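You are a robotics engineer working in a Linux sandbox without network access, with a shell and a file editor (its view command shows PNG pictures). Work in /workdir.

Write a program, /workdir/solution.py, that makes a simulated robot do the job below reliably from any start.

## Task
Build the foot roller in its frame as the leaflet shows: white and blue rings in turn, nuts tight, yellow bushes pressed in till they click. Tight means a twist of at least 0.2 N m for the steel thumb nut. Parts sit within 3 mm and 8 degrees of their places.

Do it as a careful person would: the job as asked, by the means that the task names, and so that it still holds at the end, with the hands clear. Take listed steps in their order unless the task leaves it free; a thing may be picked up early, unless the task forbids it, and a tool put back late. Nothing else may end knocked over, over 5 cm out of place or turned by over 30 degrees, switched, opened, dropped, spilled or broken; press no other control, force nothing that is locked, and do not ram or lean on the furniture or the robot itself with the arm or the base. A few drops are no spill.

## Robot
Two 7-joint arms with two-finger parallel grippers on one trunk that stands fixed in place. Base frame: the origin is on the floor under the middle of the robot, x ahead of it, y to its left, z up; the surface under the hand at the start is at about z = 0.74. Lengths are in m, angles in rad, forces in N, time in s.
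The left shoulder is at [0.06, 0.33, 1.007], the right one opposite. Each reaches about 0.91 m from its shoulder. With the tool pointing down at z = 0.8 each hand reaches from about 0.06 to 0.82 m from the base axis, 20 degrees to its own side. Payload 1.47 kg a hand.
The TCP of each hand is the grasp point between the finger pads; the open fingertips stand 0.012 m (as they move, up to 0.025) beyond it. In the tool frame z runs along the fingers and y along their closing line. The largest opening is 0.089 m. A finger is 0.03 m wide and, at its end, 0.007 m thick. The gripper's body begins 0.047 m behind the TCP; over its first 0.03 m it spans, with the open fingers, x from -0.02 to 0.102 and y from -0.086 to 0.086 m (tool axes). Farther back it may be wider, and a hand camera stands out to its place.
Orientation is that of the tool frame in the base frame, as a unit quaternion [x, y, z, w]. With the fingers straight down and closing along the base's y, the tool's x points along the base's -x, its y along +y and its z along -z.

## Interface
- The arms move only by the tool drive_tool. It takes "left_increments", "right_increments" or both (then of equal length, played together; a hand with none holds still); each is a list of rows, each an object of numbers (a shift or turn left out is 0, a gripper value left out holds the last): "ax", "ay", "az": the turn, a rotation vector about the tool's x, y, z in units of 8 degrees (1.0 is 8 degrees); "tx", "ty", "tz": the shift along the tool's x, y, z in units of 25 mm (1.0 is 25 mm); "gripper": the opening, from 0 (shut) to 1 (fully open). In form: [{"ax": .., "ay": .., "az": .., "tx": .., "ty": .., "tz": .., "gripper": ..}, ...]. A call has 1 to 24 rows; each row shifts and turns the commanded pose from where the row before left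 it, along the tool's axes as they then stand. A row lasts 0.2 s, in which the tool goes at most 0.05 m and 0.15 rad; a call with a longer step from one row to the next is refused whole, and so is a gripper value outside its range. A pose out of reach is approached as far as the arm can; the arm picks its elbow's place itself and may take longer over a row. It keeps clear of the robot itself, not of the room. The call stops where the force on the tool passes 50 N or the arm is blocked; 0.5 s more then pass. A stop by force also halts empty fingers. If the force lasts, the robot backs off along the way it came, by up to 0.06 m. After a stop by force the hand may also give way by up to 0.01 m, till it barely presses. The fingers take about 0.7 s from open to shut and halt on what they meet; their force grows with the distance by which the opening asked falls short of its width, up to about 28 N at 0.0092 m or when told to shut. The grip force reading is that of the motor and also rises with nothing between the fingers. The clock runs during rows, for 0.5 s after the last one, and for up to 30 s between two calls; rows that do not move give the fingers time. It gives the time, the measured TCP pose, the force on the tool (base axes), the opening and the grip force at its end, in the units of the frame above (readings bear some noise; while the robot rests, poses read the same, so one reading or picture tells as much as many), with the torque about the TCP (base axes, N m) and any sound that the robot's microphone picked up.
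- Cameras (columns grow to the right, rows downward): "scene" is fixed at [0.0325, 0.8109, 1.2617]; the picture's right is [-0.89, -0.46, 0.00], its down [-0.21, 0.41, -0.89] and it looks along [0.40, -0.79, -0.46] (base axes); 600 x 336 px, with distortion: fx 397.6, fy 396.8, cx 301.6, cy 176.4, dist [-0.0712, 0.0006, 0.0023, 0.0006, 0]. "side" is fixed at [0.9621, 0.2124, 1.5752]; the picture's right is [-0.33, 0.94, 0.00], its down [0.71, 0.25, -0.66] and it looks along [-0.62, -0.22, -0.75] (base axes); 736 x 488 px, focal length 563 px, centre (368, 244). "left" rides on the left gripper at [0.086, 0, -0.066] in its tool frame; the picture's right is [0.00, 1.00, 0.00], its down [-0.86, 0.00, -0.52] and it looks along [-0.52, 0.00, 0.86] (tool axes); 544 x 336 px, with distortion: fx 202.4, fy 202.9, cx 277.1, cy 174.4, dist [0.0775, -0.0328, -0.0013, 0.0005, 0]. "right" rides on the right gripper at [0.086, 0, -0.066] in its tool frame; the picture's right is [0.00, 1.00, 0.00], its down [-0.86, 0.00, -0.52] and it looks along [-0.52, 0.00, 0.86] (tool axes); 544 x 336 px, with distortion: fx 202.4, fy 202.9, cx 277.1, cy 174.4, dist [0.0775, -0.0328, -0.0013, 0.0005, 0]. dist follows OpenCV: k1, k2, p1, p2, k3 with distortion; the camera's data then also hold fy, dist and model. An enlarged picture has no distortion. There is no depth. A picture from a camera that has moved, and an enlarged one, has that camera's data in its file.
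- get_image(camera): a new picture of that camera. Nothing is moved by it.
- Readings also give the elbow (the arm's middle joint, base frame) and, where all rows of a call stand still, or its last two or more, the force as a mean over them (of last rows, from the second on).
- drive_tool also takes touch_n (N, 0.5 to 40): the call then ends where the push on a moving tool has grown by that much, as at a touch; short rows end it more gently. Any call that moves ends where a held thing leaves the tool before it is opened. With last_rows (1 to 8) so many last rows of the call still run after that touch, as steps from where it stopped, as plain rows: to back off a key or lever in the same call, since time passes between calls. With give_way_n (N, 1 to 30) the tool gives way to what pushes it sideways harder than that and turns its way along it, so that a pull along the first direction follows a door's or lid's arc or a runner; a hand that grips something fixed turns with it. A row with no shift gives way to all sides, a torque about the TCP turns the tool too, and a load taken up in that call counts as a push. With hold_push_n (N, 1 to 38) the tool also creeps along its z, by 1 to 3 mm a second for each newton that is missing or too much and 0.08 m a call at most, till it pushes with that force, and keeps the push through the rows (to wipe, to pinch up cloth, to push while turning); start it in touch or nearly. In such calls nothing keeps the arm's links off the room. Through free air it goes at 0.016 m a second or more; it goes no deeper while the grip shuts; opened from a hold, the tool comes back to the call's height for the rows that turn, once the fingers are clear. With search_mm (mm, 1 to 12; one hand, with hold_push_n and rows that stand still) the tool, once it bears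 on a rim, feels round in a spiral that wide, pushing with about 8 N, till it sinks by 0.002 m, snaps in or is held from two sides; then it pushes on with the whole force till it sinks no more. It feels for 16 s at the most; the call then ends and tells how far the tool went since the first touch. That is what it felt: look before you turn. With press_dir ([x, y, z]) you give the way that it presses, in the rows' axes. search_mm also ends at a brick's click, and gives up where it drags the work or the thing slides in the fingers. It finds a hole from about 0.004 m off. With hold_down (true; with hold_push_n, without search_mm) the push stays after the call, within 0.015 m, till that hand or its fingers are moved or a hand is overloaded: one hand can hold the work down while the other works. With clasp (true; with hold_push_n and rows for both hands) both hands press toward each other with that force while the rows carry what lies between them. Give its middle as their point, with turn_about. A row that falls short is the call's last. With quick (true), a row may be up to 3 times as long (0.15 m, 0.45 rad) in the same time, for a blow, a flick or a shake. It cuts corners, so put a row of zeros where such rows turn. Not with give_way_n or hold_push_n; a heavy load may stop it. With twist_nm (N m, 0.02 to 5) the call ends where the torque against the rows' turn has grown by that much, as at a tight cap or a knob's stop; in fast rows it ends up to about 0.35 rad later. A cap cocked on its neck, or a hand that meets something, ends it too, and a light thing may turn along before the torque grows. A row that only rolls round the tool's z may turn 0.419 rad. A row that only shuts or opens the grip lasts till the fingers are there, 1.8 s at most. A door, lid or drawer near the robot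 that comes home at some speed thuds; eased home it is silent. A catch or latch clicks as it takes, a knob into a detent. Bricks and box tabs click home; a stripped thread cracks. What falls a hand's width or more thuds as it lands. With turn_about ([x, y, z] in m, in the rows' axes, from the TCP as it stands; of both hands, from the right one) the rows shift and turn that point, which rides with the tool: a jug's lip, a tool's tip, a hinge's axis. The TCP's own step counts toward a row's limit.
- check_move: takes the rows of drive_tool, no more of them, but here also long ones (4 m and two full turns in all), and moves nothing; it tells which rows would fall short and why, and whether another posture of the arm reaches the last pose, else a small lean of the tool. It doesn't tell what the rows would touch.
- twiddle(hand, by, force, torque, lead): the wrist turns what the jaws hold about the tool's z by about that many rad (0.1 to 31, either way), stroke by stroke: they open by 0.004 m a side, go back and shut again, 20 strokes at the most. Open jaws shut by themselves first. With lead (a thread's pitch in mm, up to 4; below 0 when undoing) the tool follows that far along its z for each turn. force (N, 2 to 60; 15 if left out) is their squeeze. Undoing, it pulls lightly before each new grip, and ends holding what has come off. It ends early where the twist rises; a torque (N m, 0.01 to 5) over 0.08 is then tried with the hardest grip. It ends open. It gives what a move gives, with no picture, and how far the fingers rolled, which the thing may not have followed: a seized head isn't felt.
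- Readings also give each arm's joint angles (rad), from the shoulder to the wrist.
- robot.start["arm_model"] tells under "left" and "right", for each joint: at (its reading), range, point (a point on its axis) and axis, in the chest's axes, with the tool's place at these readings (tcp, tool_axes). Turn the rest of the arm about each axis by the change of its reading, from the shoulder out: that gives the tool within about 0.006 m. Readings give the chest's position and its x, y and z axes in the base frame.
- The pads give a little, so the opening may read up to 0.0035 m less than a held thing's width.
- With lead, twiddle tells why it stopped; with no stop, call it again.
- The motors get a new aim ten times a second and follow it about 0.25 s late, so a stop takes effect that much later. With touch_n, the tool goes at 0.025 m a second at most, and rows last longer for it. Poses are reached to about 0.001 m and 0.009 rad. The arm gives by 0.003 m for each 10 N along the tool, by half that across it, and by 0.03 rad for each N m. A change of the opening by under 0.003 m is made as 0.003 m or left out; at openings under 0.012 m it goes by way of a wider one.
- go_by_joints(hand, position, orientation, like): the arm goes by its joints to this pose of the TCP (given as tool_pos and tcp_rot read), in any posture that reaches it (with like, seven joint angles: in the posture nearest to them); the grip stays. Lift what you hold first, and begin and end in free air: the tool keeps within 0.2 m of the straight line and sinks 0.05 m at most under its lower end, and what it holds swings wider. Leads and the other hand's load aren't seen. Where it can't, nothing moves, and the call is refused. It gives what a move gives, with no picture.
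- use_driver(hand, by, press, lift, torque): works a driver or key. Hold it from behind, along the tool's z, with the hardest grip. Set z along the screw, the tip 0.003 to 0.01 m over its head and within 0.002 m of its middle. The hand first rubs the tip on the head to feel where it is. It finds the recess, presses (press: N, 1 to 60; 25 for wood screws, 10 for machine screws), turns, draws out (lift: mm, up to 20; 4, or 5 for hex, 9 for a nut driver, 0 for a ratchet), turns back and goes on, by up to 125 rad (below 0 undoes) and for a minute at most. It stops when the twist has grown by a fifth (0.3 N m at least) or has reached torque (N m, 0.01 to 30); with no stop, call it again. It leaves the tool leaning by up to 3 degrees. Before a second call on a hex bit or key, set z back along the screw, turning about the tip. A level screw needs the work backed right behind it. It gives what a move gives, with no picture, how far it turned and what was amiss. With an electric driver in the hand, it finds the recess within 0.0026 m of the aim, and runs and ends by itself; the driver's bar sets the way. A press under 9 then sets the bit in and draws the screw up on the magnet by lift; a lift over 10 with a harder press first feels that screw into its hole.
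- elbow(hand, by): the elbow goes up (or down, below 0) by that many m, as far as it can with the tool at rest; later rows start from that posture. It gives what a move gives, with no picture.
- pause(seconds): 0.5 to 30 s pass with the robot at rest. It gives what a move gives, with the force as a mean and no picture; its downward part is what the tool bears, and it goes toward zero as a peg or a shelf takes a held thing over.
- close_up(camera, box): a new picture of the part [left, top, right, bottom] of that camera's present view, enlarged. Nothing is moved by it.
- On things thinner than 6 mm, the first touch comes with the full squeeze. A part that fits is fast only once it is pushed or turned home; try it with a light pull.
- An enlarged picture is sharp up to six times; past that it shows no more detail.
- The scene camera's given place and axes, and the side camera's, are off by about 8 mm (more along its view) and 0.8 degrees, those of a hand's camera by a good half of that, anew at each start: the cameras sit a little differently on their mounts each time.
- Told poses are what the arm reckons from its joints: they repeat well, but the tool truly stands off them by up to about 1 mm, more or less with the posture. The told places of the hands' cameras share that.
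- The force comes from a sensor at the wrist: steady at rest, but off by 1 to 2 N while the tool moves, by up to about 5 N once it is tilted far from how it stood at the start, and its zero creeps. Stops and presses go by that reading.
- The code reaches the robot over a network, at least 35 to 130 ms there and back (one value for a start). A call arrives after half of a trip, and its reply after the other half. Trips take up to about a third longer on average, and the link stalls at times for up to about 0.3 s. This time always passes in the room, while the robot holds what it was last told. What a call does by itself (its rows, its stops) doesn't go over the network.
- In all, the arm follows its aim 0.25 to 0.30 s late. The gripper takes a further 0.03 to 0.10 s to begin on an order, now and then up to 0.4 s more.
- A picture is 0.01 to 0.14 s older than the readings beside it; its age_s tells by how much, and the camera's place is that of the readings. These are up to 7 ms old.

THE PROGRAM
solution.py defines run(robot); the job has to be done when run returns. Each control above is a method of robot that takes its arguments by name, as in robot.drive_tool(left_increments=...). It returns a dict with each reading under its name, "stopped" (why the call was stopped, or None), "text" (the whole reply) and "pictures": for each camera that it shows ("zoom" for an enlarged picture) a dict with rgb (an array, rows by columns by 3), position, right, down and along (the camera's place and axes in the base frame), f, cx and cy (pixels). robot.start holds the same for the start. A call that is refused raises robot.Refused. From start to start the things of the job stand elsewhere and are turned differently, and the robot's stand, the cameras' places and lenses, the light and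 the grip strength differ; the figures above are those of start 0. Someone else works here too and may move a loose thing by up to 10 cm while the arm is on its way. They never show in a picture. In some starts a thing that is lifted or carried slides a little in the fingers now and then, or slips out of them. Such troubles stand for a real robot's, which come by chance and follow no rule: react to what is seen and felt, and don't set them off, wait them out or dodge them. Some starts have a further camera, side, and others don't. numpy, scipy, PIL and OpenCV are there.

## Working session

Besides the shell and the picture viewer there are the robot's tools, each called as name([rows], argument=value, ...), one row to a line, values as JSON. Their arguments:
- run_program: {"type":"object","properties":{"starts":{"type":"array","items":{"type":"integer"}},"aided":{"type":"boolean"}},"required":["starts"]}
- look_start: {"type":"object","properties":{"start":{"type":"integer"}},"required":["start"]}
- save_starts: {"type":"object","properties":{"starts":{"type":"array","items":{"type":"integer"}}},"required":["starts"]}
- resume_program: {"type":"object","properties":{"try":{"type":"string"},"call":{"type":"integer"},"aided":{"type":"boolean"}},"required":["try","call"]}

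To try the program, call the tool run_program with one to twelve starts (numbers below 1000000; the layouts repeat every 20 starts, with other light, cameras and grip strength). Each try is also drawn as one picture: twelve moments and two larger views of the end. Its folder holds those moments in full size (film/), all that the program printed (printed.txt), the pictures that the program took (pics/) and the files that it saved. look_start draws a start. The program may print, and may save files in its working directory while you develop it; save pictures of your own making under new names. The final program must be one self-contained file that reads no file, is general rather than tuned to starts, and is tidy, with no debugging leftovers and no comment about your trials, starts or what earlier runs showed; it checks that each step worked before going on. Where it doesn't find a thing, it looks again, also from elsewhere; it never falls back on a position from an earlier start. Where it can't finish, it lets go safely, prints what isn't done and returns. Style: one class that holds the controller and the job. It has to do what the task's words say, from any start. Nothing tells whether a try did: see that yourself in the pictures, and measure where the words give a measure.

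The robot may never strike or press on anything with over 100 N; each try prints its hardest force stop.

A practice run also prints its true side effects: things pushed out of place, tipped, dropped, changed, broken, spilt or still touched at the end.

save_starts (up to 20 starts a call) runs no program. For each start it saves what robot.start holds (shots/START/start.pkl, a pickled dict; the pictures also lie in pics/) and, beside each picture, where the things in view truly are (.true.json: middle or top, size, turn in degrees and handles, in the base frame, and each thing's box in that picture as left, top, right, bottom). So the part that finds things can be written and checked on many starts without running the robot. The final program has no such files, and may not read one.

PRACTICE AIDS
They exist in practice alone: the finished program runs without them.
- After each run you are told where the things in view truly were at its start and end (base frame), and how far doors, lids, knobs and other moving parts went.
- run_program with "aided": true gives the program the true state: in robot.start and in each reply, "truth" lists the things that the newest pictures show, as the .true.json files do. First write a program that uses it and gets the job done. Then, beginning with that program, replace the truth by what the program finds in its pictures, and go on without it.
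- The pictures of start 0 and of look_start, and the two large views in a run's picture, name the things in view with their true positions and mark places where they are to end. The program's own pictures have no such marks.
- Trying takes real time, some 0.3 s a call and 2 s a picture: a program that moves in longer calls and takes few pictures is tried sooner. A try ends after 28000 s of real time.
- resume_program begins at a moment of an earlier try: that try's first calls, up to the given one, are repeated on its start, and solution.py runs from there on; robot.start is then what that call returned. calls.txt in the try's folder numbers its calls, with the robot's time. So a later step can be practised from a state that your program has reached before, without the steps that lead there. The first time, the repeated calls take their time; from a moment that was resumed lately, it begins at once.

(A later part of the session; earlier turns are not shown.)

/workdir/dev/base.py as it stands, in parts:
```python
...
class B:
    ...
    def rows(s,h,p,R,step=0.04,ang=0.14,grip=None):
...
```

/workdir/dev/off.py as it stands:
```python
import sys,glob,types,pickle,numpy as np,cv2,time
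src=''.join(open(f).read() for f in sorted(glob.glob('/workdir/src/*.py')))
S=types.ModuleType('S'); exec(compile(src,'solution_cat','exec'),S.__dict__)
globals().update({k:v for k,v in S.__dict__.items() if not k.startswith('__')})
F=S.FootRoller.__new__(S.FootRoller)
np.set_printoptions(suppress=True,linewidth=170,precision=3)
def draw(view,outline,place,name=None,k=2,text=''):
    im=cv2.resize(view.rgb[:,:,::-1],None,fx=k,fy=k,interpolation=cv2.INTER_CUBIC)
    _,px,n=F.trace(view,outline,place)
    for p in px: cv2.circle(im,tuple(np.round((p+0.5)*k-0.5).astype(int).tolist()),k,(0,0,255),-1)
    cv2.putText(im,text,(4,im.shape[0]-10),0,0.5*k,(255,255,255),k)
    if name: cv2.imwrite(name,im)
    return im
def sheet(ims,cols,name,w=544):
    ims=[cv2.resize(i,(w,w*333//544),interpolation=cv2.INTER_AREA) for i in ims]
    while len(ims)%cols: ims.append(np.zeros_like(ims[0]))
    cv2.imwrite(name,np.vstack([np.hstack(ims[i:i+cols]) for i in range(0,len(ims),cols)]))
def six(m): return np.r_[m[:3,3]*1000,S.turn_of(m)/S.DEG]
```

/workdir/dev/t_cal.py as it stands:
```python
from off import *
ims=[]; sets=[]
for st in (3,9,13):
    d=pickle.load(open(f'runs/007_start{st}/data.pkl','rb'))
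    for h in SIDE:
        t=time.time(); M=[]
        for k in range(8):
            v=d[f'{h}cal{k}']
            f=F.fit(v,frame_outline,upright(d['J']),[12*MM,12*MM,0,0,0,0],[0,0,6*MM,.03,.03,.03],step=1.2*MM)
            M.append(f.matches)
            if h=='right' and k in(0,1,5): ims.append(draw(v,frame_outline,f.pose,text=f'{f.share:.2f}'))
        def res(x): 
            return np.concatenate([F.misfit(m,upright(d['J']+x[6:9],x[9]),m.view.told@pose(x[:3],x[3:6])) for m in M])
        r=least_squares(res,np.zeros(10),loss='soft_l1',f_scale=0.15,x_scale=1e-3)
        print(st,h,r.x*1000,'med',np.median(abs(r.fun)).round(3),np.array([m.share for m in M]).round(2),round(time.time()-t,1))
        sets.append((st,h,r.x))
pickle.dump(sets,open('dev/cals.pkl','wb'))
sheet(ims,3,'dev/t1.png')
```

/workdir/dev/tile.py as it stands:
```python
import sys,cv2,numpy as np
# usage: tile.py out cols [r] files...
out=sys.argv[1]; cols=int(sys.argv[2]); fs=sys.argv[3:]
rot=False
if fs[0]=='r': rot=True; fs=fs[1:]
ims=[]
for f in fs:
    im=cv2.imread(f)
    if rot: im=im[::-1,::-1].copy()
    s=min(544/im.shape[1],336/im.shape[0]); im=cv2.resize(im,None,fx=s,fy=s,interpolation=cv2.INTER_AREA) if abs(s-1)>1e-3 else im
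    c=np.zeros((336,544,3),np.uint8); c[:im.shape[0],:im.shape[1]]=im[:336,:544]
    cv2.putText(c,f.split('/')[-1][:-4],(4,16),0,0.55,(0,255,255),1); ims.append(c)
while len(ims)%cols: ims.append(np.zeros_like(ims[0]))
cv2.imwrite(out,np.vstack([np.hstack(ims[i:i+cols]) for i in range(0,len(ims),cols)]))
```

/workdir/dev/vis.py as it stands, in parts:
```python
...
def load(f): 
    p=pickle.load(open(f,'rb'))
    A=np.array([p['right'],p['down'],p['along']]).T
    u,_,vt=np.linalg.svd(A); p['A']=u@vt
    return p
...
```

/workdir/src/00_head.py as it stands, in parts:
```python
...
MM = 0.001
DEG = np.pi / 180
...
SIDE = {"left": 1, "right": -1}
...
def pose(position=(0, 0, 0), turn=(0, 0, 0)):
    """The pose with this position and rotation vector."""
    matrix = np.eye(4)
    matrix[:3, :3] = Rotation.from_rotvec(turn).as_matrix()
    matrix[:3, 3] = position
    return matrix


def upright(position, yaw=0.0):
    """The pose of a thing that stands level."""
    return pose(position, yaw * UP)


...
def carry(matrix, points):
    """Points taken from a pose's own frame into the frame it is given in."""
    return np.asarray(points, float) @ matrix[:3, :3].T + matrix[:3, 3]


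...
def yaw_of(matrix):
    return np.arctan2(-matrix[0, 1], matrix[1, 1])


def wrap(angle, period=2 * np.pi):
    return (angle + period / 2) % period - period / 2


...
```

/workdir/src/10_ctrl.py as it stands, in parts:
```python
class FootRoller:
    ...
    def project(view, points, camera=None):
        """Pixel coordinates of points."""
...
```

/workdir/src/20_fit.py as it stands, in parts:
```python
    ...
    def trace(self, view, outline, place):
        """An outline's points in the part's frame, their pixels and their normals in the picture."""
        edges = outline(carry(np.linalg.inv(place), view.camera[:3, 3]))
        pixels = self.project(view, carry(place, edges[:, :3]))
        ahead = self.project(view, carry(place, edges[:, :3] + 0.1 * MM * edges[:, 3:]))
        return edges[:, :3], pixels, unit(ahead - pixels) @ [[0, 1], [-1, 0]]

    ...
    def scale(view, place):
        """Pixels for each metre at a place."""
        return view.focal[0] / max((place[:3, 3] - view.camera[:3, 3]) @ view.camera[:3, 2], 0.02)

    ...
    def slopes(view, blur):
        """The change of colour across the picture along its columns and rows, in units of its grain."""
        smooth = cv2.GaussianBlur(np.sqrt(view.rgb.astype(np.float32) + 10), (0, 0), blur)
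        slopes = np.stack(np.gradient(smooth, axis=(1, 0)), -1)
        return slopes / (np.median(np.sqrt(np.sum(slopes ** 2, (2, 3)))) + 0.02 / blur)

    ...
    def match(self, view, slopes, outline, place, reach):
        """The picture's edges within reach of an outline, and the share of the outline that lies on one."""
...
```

View /workdir/dev/t1.png

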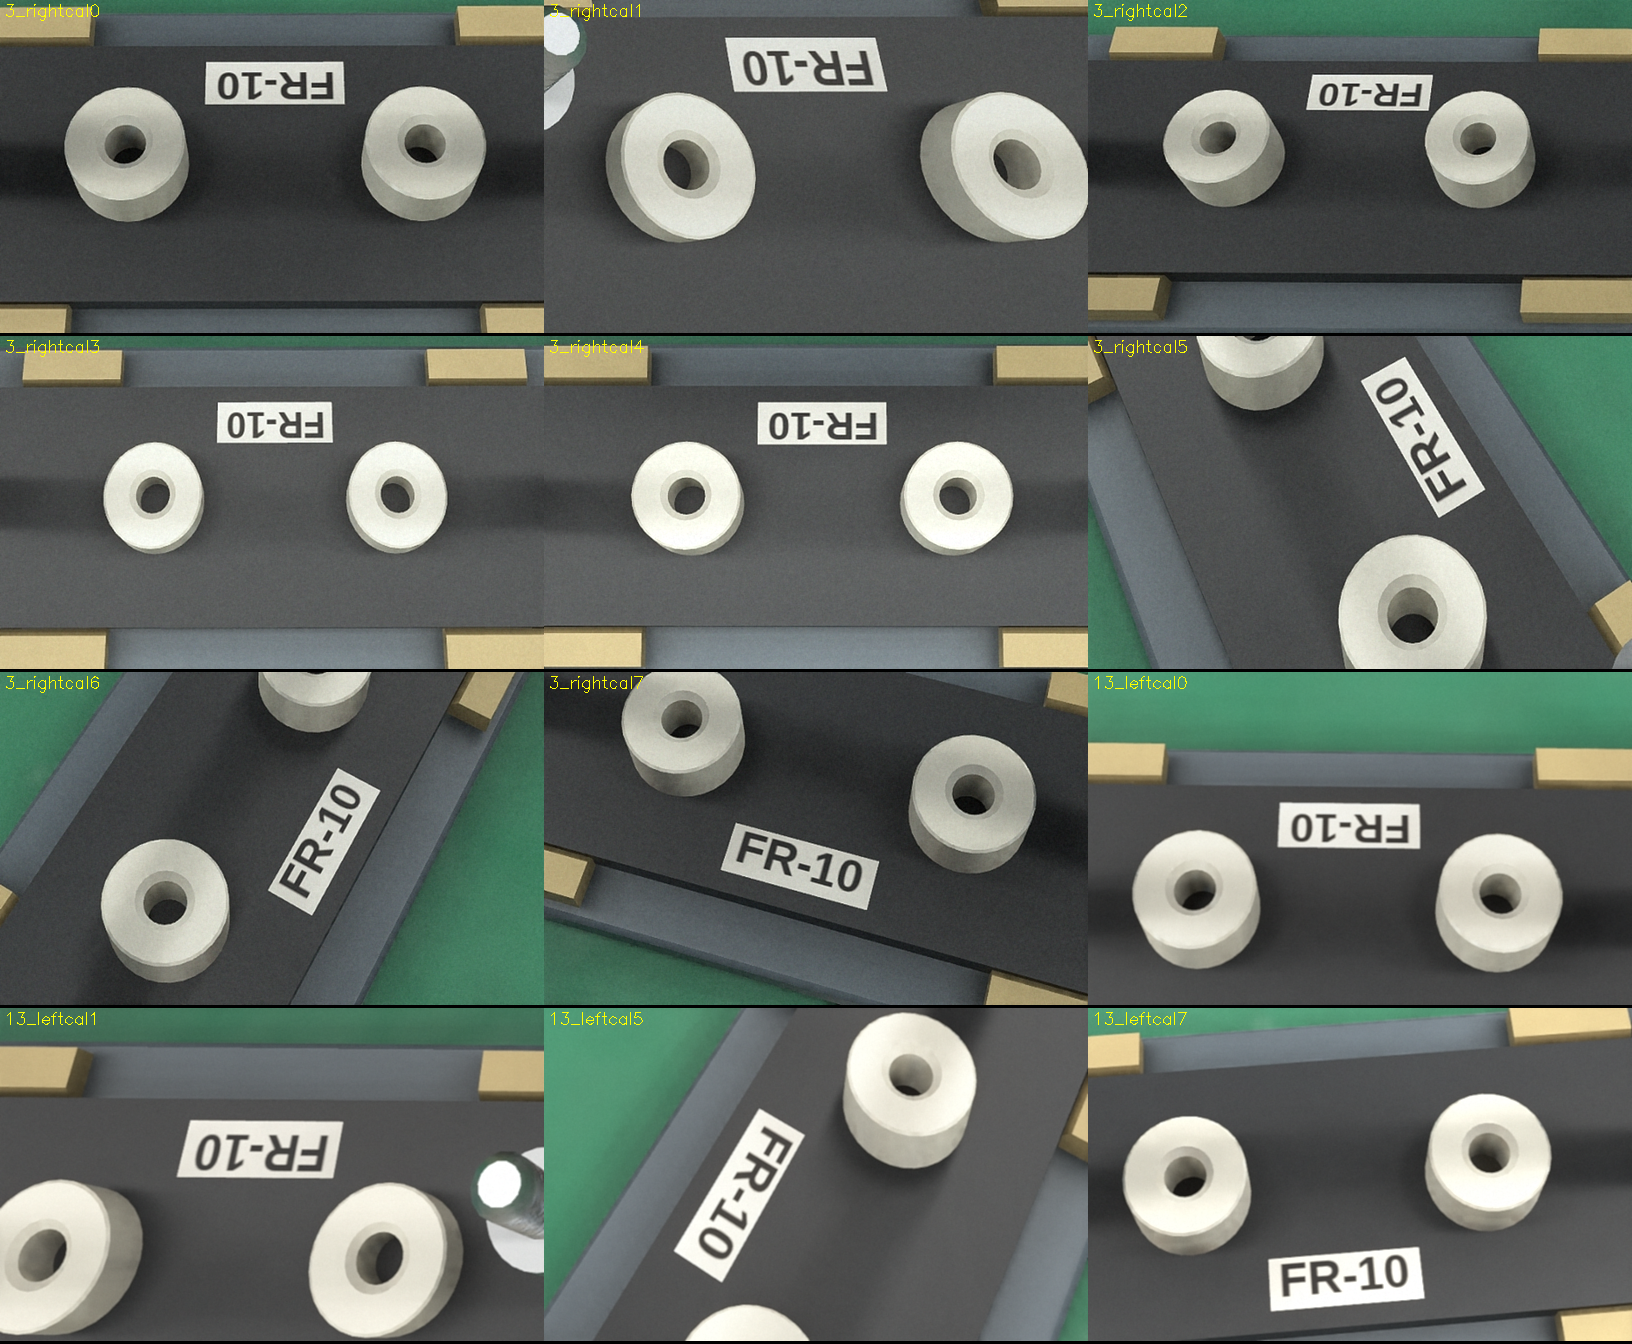

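```bash
cd /workdir; python3 dev/t_cal.py
```

```text
3 left [ 0.361 -1.352 10.059  4.928 -1.196 -3.23  -0.927  0.576 -1.521  2.11 ] med 0.086 [1.   0.99 1.   0.99 1.   1.   0.99 1.  ] 1.8
3 right [-0.681 -4.428 -1.329  5.02   7.945 -0.184 -0.118  0.441  0.302  1.265] med 0.063 [1.   0.98 1.   1.   1.   0.99 0.99 1.  ] 1.8
9 left [ 3.038 -5.923  0.824  5.707  8.002 -7.647  0.458 -0.443 -0.726 -0.511] med 0.11 [1.   1.   1.   0.99 1.   1.   1.   1.  ] 1.5
9 right [-0.498 -1.015 -5.196  0.963 10.608 -3.084 -0.876  0.834  0.774  0.606] med 0.056 [1.   0.99 1.   1.   1.   1.   0.99 1.  ] 1.7
13 left [-1.304  5.33   1.799 -8.316 -2.131 -7.986 -0.356  0.536 -0.924  0.362] med 0.084 [1.   0.99 1.   0.99 0.99 1.   0.99 1.  ] 1.4
13 right [-0.638 -1.822  0.662 -0.502  3.197 -4.665 -0.098 -0.415  0.674 -1.05 ] med 0.103 [1.   1.   1.   0.97 0.99 1.   1.   1.  ] 1.5
```

```bash
cd /workdir; cat > dev/dims.py <<'E'
from off import *
from scipy.spatial import cKDTree
def fit_dims(items,outname,names,iters=3,verbose=True):
    """items: list of [view,pose,freemask(6)]"""
    outline=getattr(S,outname)
    for it in range(iters):
        E=[]
        for v,p,fr in items:
            m=F.match(v,F.slopes(v,1.0),outline,p,(0.7 if it==0 else 0.45)*MM)
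            px=F.project(v,carry(p,m.points)); E.append((px+(m.levels-(px*m.normals).sum(1))[:,None]*m.normals,m.normals))
        d0=np.array([getattr(S,n) for n in names])/MM
        def one(i,y):
            v,p,fr=items[i]; c=np.zeros(6); c[fr]=y; q=p@pose(c[:3]*MM,c[3:]*0.03)
            _,px,n=F.trace(v,outline,q); e,en=E[i]
            j=cKDTree(np.c_[px,n*10]).query(np.c_[e,en*10])[1]
            return ((px[j]-e)*n[j]).sum(1)/F.scale(v,p)/MM,q
        ofs=np.cumsum([len(names)]+[np.sum(it_[2]) for it_ in items])
        def res(x):
            for n,a in zip(names,x): setattr(S,n,a*MM)
            return np.concatenate([one(i,x[ofs[i]:ofs[i+1]])[0] for i in range(len(items))]+[0.1*(x[:len(names)]-d0)])
        x=np.r_[d0,np.zeros(ofs[-1]-ofs[0])]
        for g in range(3):
            r=res(x); J=np.zeros((len(r),len(x))); rows=np.cumsum([0]+[len(e[0]) for e in E])
            for k in range(len(names)):
                y=x.copy(); y[k]+=1e-3; J[:,k]=np.clip((res(y)-r)/1e-3,-3,3)
            res(x)
            for i in range(len(items)):
                for k in range(ofs[i],ofs[i+1]):
                    y=x.copy(); y[k]+=1e-3; J[rows[i]:rows[i+1],k]=np.clip((one(i,y[ofs[i]:ofs[i+1]])[0]-r[rows[i]:rows[i+1]])/1e-3,-3,3)
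            w=1/np.sqrt(1+(r/0.08)**2)
            x=x-np.linalg.solve((J*w[:,None]).T@J+1e-3*np.eye(len(x)),(J*w[:,None]).T@r)
        r=res(x)
        for i in range(len(items)): items[i][1]=one(i,x[ofs[i]:ofs[i+1]])[1]
    print(outname,{n:round(getattr(S,n)/MM,2) for n in names},'med',np.median(abs(r)).round(3))
E
cat > dev/t_dims.py <<'E'
from dims import *
cals={(s,h):x for s,h,x in pickle.load(open('dev/cals.pkl','rb'))}
D={st:pickle.load(open(f'runs/007_start{st}/data.pkl','rb')) for st in (3,9,13)}
print({t['name']:(t.get('size'),t['centre'][2]) for t in D[3]['truth']})
items=[]
for (st,h),x in cals.items():
    for k,v in D[st].items():
        if k.startswith(h): v.camera=v.told@pose(x[:3],x[3:6]); v.dz=x[8]; v.dxy=x[6:8]
    for k in range(8):
        v=D[st][f'{h}cal{k}']; items.append([v,F.fit(v,frame_outline,upright(D[st]['J']+x[6:9],x[9]),[MM,MM,0,0,0,0]).pose,np.array([1,1,1,0,0,1],bool)])
fit_dims(items,'frame_outline',['LAB_X','LAB_Y','LAB_AT','WB_R','WB_H','WB_BORE','WB_BZ'])
ims=[]
for name,out,H,per,names in (('ribbed ring','blue_outline',18,60,['BLUE_ROOT','BLUE_TIP','HEX_IN','HEX_OUT','HEX_DEEP']),('knobbed ring','white_outline',18,60,['WHITE_R','KNOB_AT','KNOB_R','HEX_IN','HEX_OUT','HEX_DEEP']),('steel thumb nut','nut_outline',15,18,['NUT_ROOT','NUT_TIP','NUT_HOLE']),('flanged bush','yellow_outline',16,0,['YEL_R','YEL_CH','YEL_HOLE','YEL_H'])):
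    items=[]
    for st in D:
        for h in SIDE:
            v=D[st].get(f'{h}z {name}')
            if v is None: continue
            c=np.array(v.truth['centre']); c[2]=0.74+H*MM+v.dz; t=time.time()
            f=F.fit(v,getattr(S,out),upright(c),[5*MM,5*MM,0,0,0,per/2*DEG])
            print(st,h,name,((f.pose[:2,3]-c[:2])*1000).round(2),v.dxy*1000,round(wrap(yaw_of(f.pose)/DEG-v.truth['yaw_deg']-30*(per==60),per or 1),1) if 'yaw_deg' in v.truth else list(v.truth),round(f.share,2),round(time.time()-t,2))
            items.append([v,f.pose,np.array([1,1,0,0,0,per>0],bool)])
    fit_dims(items,out,names)
    for v,p,_ in items[:3]: ims.append(draw(v,getattr(S,out),p))
sheet(ims,3,'dev/t1.png')
E
python3 dev/t_dims.py
```

```text
{'hexagon shaft': ([0.022, 0.022, 0.136], 0.815), 'knobbed ring': ([0.054, 0.049, 0.018], 0.749), 'ribbed ring': ([0.037, 0.037, 0.018], 0.749), 'side plate': ([0.18, 0.046, 0.011], 0.745), 'flanged bush': ([0.025, 0.025, 0.016], 0.748), 'steel thumb nut': ([0.028, 0.028, 0.015], 0.747)}
frame_outline {'LAB_X': np.float64(5.08), 'LAB_Y': np.float64(15.08), 'LAB_AT': np.float64(19.01), 'WB_R': np.float64(12.03), 'WB_H': np.float64(13.45), 'WB_BORE': np.float64(4.11), 'WB_BZ': np.float64(12.36)} med 0.028
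3 left ribbed ring [-0.54  0.17] [-0.927  0.576] ['name', 'centre', 'size', 'yaw', 'tilt', 'foot_top_z'] 0.87 0.31
3 right ribbed ring [0.1  0.01] [-0.118  0.441] ['name', 'centre', 'size', 'yaw', 'tilt', 'foot_top_z'] 0.92 0.22
9 right ribbed ring [-0.12  0.41] [-0.876  0.834] ['name', 'centre', 'size', 'yaw', 'tilt', 'foot_top_z'] 0.91 0.23
13 right ribbed ring [-0.18 -0.76] [-0.098 -0.415] ['name', 'centre', 'size', 'yaw', 'tilt', 'foot_top_z'] 0.96 0.24
blue_outline {'BLUE_ROOT': np.float64(17.14), 'BLUE_TIP': np.float64(19.13), 'HEX_IN': np.float64(7.17), 'HEX_OUT': np.float64(9.56), 'HEX_DEEP': np.float64(1.99)} med 0.043
3 left knobbed ring [-1.12 -0.46] [-0.927  0.576] ['name', 'centre', 'size', 'yaw', 'tilt', 'foot_top_z'] 0.67 0.4
9 left knobbed ring [ 0.18 -0.61] [ 0.458 -0.443] ['name', 'centre', 'size', 'yaw', 'tilt', 'foot_top_z'] 0.76 0.4
9 right knobbed ring [-1.25  1.08] [-0.876  0.834] ['name', 'centre', 'size', 'yaw', 'tilt', 'foot_top_z'] 0.76 0.3
13 left knobbed ring [-0.37  0.37] [-0.356  0.536] ['name', 'centre', 'size', 'yaw', 'tilt', 'foot_top_z'] 0.72 0.31
white_outline {'WHITE_R': np.float64(18.55), 'KNOB_AT': np.float64(19.8), 'KNOB_R': np.float64(7.27), 'HEX_IN': np.float64(7.16), 'HEX_OUT': np.float64(9.57), 'HEX_DEEP': np.float64(1.94)} med 0.039
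3 right steel thumb nut [ 0.82 -0.23] [-0.118  0.441] ['name', 'centre', 'size', 'yaw', 'tilt', 'foot_top_z'] 0.78 0.35
9 right steel thumb nut [-0.39  0.26] [-0.876  0.834] ['name', 'centre', 'size', 'yaw', 'tilt', 'foot_top_z'] 0.84 0.21
13 right steel thumb nut [-0.15 -0.88] [-0.098 -0.415] ['name', 'centre', 'size', 'yaw', 'tilt', 'foot_top_z'] 0.88 0.21
nut_outline {'NUT_ROOT': np.float64(12.55), 'NUT_TIP': np.float64(13.69), 'NUT_HOLE': np.float64(3.35)} med 0.047
3 right flanged bush [-0.19  0.7 ] [-0.118  0.441] ['name', 'centre', 'size', 'yaw', 'tilt', 'foot_top_z'] 0.98 0.2
9 right flanged bush [-0.98  0.31] [-0.876  0.834] ['name', 'centre', 'size', 'yaw', 'tilt', 'foot_top_z'] 0.98 0.19
13 right flanged bush [ 0.44 -0.78] [-0.098 -0.415] ['name', 'centre', 'size', 'yaw', 'tilt', 'foot_top_z'] 0.96 0.19
yellow_outline {'YEL_R': np.float64(12.54), 'YEL_CH': np.float64(0.35), 'YEL_HOLE': np.float64(4.2), 'YEL_H': np.float64(9.5)} med 0.028
```

View /workdir/dev/t1.png

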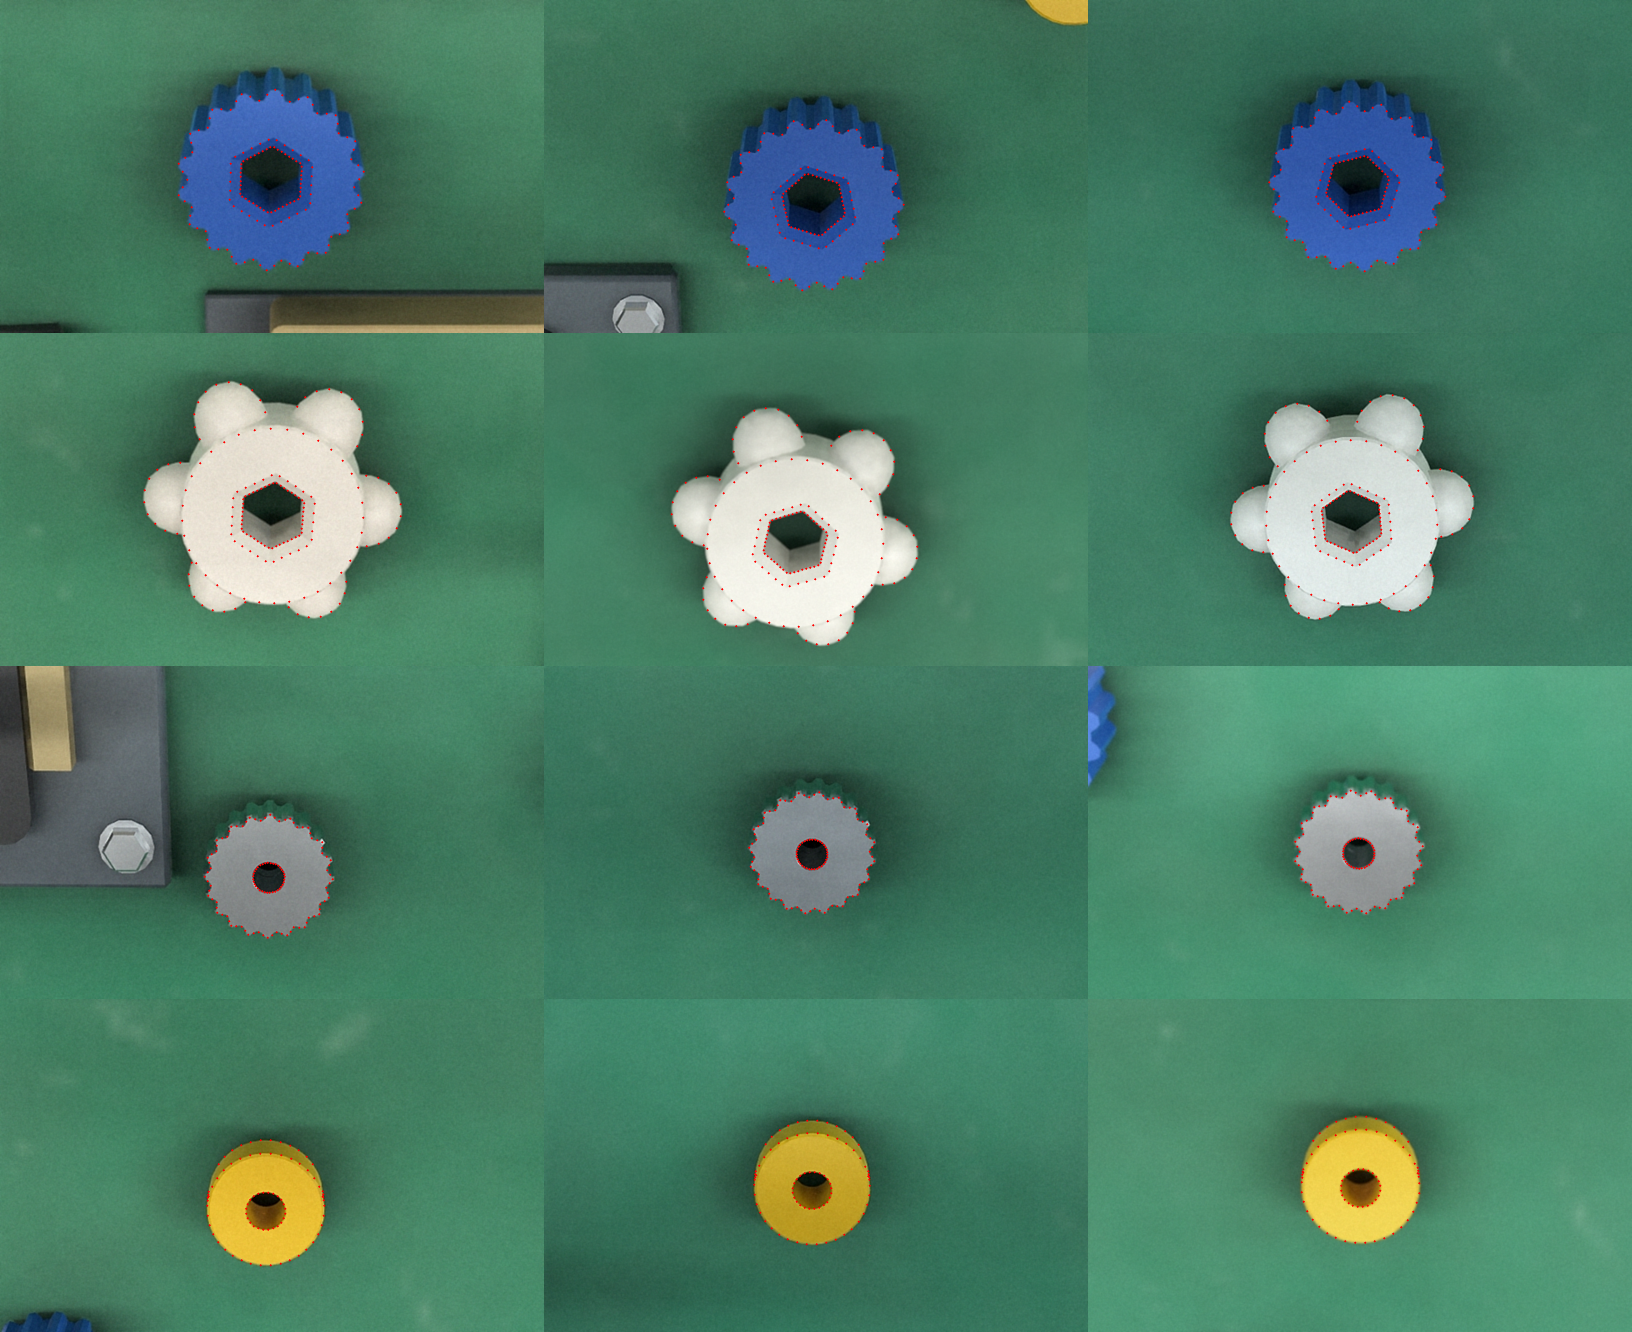

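```bash
cd /workdir; ls runs/00{3,4,5,6}_start0/*.pkl | sed 's/runs\///' | tr '\n' ' '
```

```text
003_start0/a0.pkl 003_start0/a1.pkl 003_start0/a2.pkl 003_start0/b0.pkl 003_start0/b1.pkl 003_start0/b2.pkl 003_start0/b3.pkl 003_start0/c0.pkl 003_start0/c1.pkl 003_start0/c2.pkl 003_start0/c3.pkl 003_start0/c4.pkl 003_start0/d0.pkl 003_start0/d1.pkl 003_start0/d2.pkl 003_start0/d3.pkl 003_start0/e1.pkl 003_start0/f0.pkl 003_start0/g0.pkl 003_start0/g1.pkl 003_start0/h1.pkl 003_start0/h2.pkl 003_start0/h3.pkl 003_start0/h4.pkl 004_start0/cal00.pkl 004_start0/cal01.pkl 004_start0/cal02.pkl 004_start0/cal03.pkl 004_start0/cal04.pkl 004_start0/cal05.pkl 004_start0/cal06.pkl 004_start0/cal07.pkl 004_start0/cal08.pkl 004_start0/cal09.pkl 004_start0/cal10.pkl 004_start0/cal11.pkl 004_start0/cal12.pkl 004_start0/cal13.pkl 004_start0/fing0.1.pkl 004_start0/fing0.35.pkl 004_start0/fing0.6.pkl 004_start0/fing1.pkl 004_start0/gs0.1.pkl 004_start0/gs0.35.pkl 004_start0/gs0.6.pkl 004_start0/gs1.pkl 004_start0/jig00.pkl 004_start0/jig01.pkl 004_start0/jig02.pkl 004_start0/jig08.pkl 004_start0/jig09.pkl 004_start0/jig10.pkl 004_start0/jig11.pkl 004_start0/jig13.pkl 004_start0/postL00.pkl 004_start0/postL08.pkl 004_start0/postL09.pkl 004_start0/postL11.pkl 004_start0/postL13.pkl 004_start0/postR00.pkl 004_start0/postR08.pkl 004_start0/postR09.pkl 004_start0/postR11.pkl 004_start0/postR13.pkl 004_start0/s0.pkl 004_start0/s1.pkl 004_start0/s2.pkl 004_start0/s3.pkl 004_start0/s4.pkl 004_start0/scene.pkl 004_start0/side.pkl 005_start0/a0.pkl 005_start0/a1.pkl 005_start0/a2.pkl 005_start0/a3.pkl 005_start0/a4.pkl 005_start0/b0.pkl 005_start0/b1.pkl 005_start0/b2.pkl 005_start0/b3.pkl 005_start0/b4.pkl 005_start0/c0.pkl 005_start0/c1.pkl 006_start0/b2.pkl 006_start0/b4.pkl 006_start0/p0.pkl 006_start0/p1.pkl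 006_start0/p2.pkl 006_start0/p3.pkl 006_start0/p4.pkl 006_start0/p5.pkl 006_start0/v0.pkl 006_start0/v1.pkl 006_start0/v2.pkl 006_start0/v3.pkl 006_start0/v4.pkl 
```

```bash
cd /workdir; python3 dev/tile.py dev/t1.png 3 r dev/o/3_leftz_side_plate.png dev/o/9_leftz_side_plate.png dev/o/13_rightz_hexagon_shaft.png dev/o/9_leftw_hexagon_shaft.png runs/005_start0/{a1,a2,b1,b2,b3}.png runs/006_start0/{p1,p2,p3}.png
```

```text
(no output)
```

View /workdir/dev/t1.png

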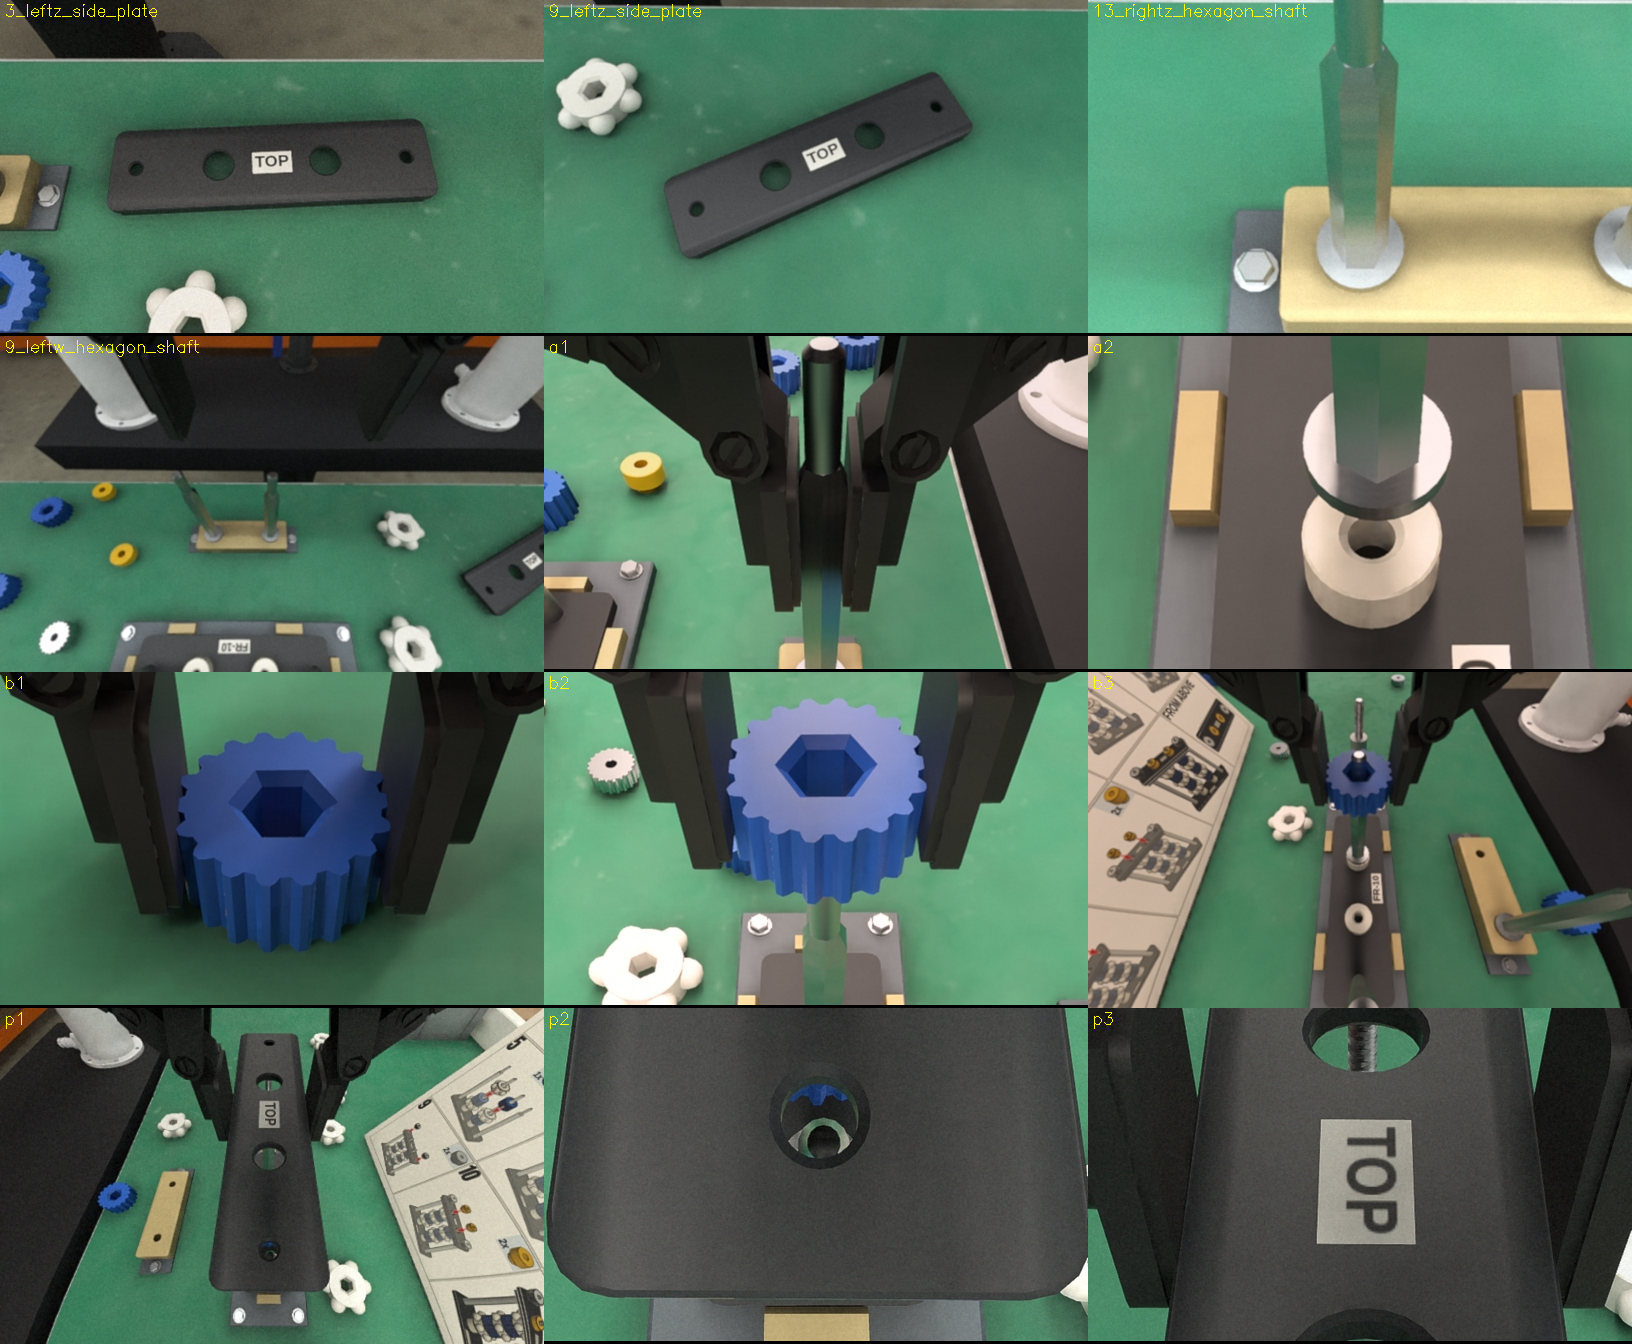

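```bash
cd /workdir; cat > dev/reach.py <<'E'
from off import *
import json
s=pickle.load(open('shots/0/start.pkl','rb'))
m=s['arm_model']['right']; print({k:(v if k!='joints' else '') for k,v in m.items()})
for j in m['joints']: print(j)
print([k for k in s if k!='pictures'])
far=[]
for st in range(20):
    f=glob.glob(f'shots/{st}/**/*.true.json',recursive=True); T={}
    for g in f:
        t=json.load(open(g)); t=t['things'] if isinstance(t,dict) else t
        for a in t: T[(a['name'],tuple(np.round(a['centre'],3)))]=a
    for (n,c),a in T.items():
        if n in('ribbed ring','knobbed ring','side plate','flanged bush','steel thumb nut'):
            d=[np.hypot(c[0]-0.06,c[1]-sd*0.33) for sd in(1,-1)]; far.append((round(min(d),3),st,n,c[:2]))
far.sort(reverse=True); print(len(far)); 
for f in far[:12]+far[-5:]: print(f[0],f[1],f[2],[float(x) for x in f[3]])
E
python3 dev/reach.py
```

```text
{'at': [1.32872, -0.67527, -0.7676, 2.17939, -0.45152, 1.49278, -2.42199], 'range': [[-3.05433, 3.05433], [-2.02458, 2.05949], [-3.05433, 3.05433], [-0.05236, 3.15905], [-3.05433, 3.05433], [-1.65806, 3.10669], [-3.05433, 3.05433]], 'point': [[0.06, -0.33, 0.0], [0.06, -0.33, 0.0], [0.0161, -0.5078, 0.2287], [0.0586, -0.4879, 0.2523], [0.3415, -0.2844, 0.2954], [0.3415, -0.2844, 0.2954], [0.3987, -0.2343, 0.1985]], 'axis': [[0.0, 0.0, 1.0], [-0.9708, 0.2397, 0.0], [-0.1498, -0.6068, 0.7806], [-0.5687, 0.6987, 0.4341], [0.7493, 0.6577, -0.0772], [-0.6598, 0.7515, -0.0011], [0.0013, -0.0003, -1.0]], 'slides': [False, False, False, False, False, False, False], 'tcp': [0.3989, -0.2344, 0.0487], 'tool_axes': [[-1.0, -0.0009, -0.0013], [-0.0009, 1.0, -0.0003], [0.0013, -0.0003, -1.0]]}Traceback (most recent call last):
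  File "/workdir/dev/reach.py", line 5, in <module>
    for j in m['joints']: print(j)
             ~^^^^^^^^^^
KeyError: 'joints'
```

```bash
cd /workdir; sed -i "s/^m=s\['arm_model'\].*//; s/^for j in m.*//" dev/reach.py; python3 dev/reach.py
```

```text
['stopped', 'text', 'time', 'left_tool_pos', 'left_tcp_rot', 'left_ft_force', 'left_moment', 'left_finger_gap', 'left_gripper_force', 'left_joint angles', 'left_elbow', 'right_tool_pos', 'right_tcp_rot', 'right_ft_force', 'right_moment', 'right_finger_gap', 'right_gripper_force', 'right_joint angles', 'right_elbow', 'chest position', 'chest axes', 'arm_model']
280
0.737 17 knobbed ring [0.796, 0.301]
0.734 17 ribbed ring [0.736, 0.044]
0.712 1 knobbed ring [0.771, 0.285]
0.711 4 knobbed ring [0.74, 0.121]
0.697 17 ribbed ring [0.757, -0.328]
0.697 17 knobbed ring [0.729, 0.136]
0.69 13 ribbed ring [0.69, -0.048]
0.687 10 ribbed ring [0.733, -0.19]
0.682 13 knobbed ring [0.672, 0.028]
0.679 17 ribbed ring [0.728, -0.209]
0.675 8 ribbed ring [0.696, -0.105]
0.67 1 knobbed ring [0.665, 0.041]
0.241 2 ribbed ring [0.3, -0.356]
0.232 9 ribbed ring [0.29, -0.357]
0.216 2 flanged bush [0.272, -0.288]
0.2 9 flanged bush [0.258, -0.301]
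0.198 0 ribbed ring [0.243, -0.406]
```

```bash
cd /workdir; cat > dev/layouts.py <<'E'
import glob,json,numpy as np,pickle
L={}
for st in range(20):
    T={}
    for g in glob.glob(f'shots/{st}/**/*.true.json',recursive=True):
        t=json.load(open(g)); t=t['things'] if isinstance(t,dict) else t
        for a in t: T[(a['name'],tuple(np.round(a['centre'],3)))]=a
    T=list(T.values()); sh=np.mean([t['centre'] for t in T if t['name']=='hexagon shaft'],0); J=np.array([sh[0]+0.13,sh[1],0.754])
    L[st]=(J,T)
    print(st,J[:2].round(3),'far shaft/post from R',np.hypot(J[0]-0.06,J[1]+0.33+np.array([0.03,0.076])).round(2),'from L',np.hypot(J[0]-0.06,J[1]-0.33-np.array([0.03,0.076])).round(2), [t['yaw'] for t in T if t['name']=='side plate'], sorted(set(t['name'] for t in T)-{'ribbed ring','knobbed ring','side plate','flanged bush','steel thumb nut','hexagon shaft'}))
pickle.dump(L,open('dev/layouts.pkl','wb'))
E
python3 dev/layouts.py
```

```text
0 [ 0.405 -0.05 ] far shaft/post from R [0.46 0.5 ] from L [0.54 0.57] [-97.0] []
1 [ 0.555 -0.05 ] far shaft/post from R [0.58 0.61] from L [0.64 0.67] [93.0] []
2 [0.455 0.   ] far shaft/post from R [0.53 0.57] from L [0.53 0.57] [66.0] []
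3 [0.505 0.1  ] far shaft/post from R [0.64 0.67] from L [0.52 0.54] [93.0] []
4 [ 0.505 -0.05 ] far shaft/post from R [0.54 0.57] from L [0.61 0.64] [-84.0] []
5 [0.455 0.05 ] far shaft/post from R [0.57 0.6 ] from L [0.5  0.53] [-85.0] []
6 [0.555 0.05 ] far shaft/post from R [0.64 0.67] from L [0.58 0.61] [-144.0] []
7 [0.455 0.   ] far shaft/post from R [0.53 0.57] from L [0.53 0.57] [-154.0] []
8 [0.555 0.   ] far shaft/post from R [0.61 0.64] from L [0.61 0.64] [-83.0] []
9 [ 0.455 -0.1  ] far shaft/post from R [0.47 0.5 ] from L [0.61 0.64] [115.0] []
10 [0.505 0.05 ] far shaft/post from R [0.61 0.64] from L [0.54 0.57] [97.0] []
11 [0.405 0.   ] far shaft/post from R [0.5  0.53] from L [0.5  0.53] [-108.0] []
12 [ 0.455 -0.1  ] far shaft/post from R [0.47 0.5 ] from L [0.61 0.64] [48.0] []
13 [0.555 0.   ] far shaft/post from R [0.61 0.64] from L [0.61 0.64] [135.0] []
14 [ 0.505 -0.1  ] far shaft/post from R [0.52 0.54] from L [0.64 0.67] [-92.0] []
15 [0.505 0.1  ] far shaft/post from R [0.64 0.67] from L [0.52 0.54] [94.0] []
16 [ 0.455 -0.05 ] far shaft/post from R [0.5  0.53] from L [0.57 0.6 ] [-81.0] []
17 [ 0.605 -0.05 ] far shaft/post from R [0.63 0.65] from L [0.68 0.71] [-55.0] []
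18 [0.555 0.05 ] far shaft/post from R [0.64 0.67] from L [0.58 0.61] [-70.0] []
19 [ 0.505 -0.05 ] far shaft/post from R [0.54 0.57] from L [0.61 0.64] [95.0] []
```

```bash
cd /workdir; cat > dev/t_leaf.py <<'E'
from off import *
import json
for st in (0,3,9,13,17):
    s=pickle.load(open(f'shots/{st}/start.pkl','rb')); print(st,list(s['pictures']))
cals={(s,h):x for s,h,x in pickle.load(open('dev/cals.pkl','rb'))}
for st in (3,9,13):
    d=pickle.load(open(f'runs/007_start{st}/data.pkl','rb')); V=[]
    for h in SIDE:
        v=d[h+'sur0']; x=cals[st,h]; v.camera=v.told@pose(x[:3],x[3:6]); V.append(v)
    # plane sweep per column: find slope by matching features
    sift=cv2.SIFT_create(); K=[sift.detectAndCompute(cv2.resize(v.rgb[:110],None,fx=3,fy=3,interpolation=cv2.INTER_CUBIC),None) for v in V]
    P=[]
    for a,b in cv2.BFMatcher().knnMatch(K[0][1],K[1][1],k=2):
        if a.distance<0.8*b.distance:
            uv=[(np.array(K[0][0][a.queryIdx].pt)+.5)/3-.5,(np.array(K[1][0][a.trainIdx].pt)+.5)/3-.5]
            r=least_squares(lambda p:np.r_[F.project(V[0],p)-uv[0],F.project(V[1],p)-uv[1]],d['J']+[0.2,0,0.05])
            if r.cost<1 and r.x[2]>0.745: P.append(r.x)
    P=np.array(P); c=least_squares(lambda c:P[:,0]-c[0]-c[1]*(P[:,1]-d['J'][1])-c[2]*(P[:,2]-0.74),[0.7,0,0],loss='cauchy',f_scale=0.002).x
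    print(st,len(P),'foot',c[0]-d['J'][0],'dx/dy',c[1],'dx/dz',c[2],'zmax',P[:,2].max())
E
python3 dev/t_leaf.py
```

```text
0 ['scene', 'right', 'left', 'side']
3 ['scene', 'right', 'left', 'side']
9 ['scene', 'right', 'left', 'side']
13 ['scene', 'right', 'left', 'side']
17 ['scene', 'right', 'left', 'side']
3 36 foot 0.19796326336652603 dx/dy 0.07866891823328628 dx/dz 0.5667248470057415 zmax 0.8392108831296592
9 43 foot 0.19471466004878485 dx/dy -0.044412034158959286 dx/dz 0.3622246687273479 zmax 0.8374661026295739
13 25 foot 0.21837564405145726 dx/dy -0.07239019720702596 dx/dz 0.20250233633991538 zmax 0.7943950042164749
```

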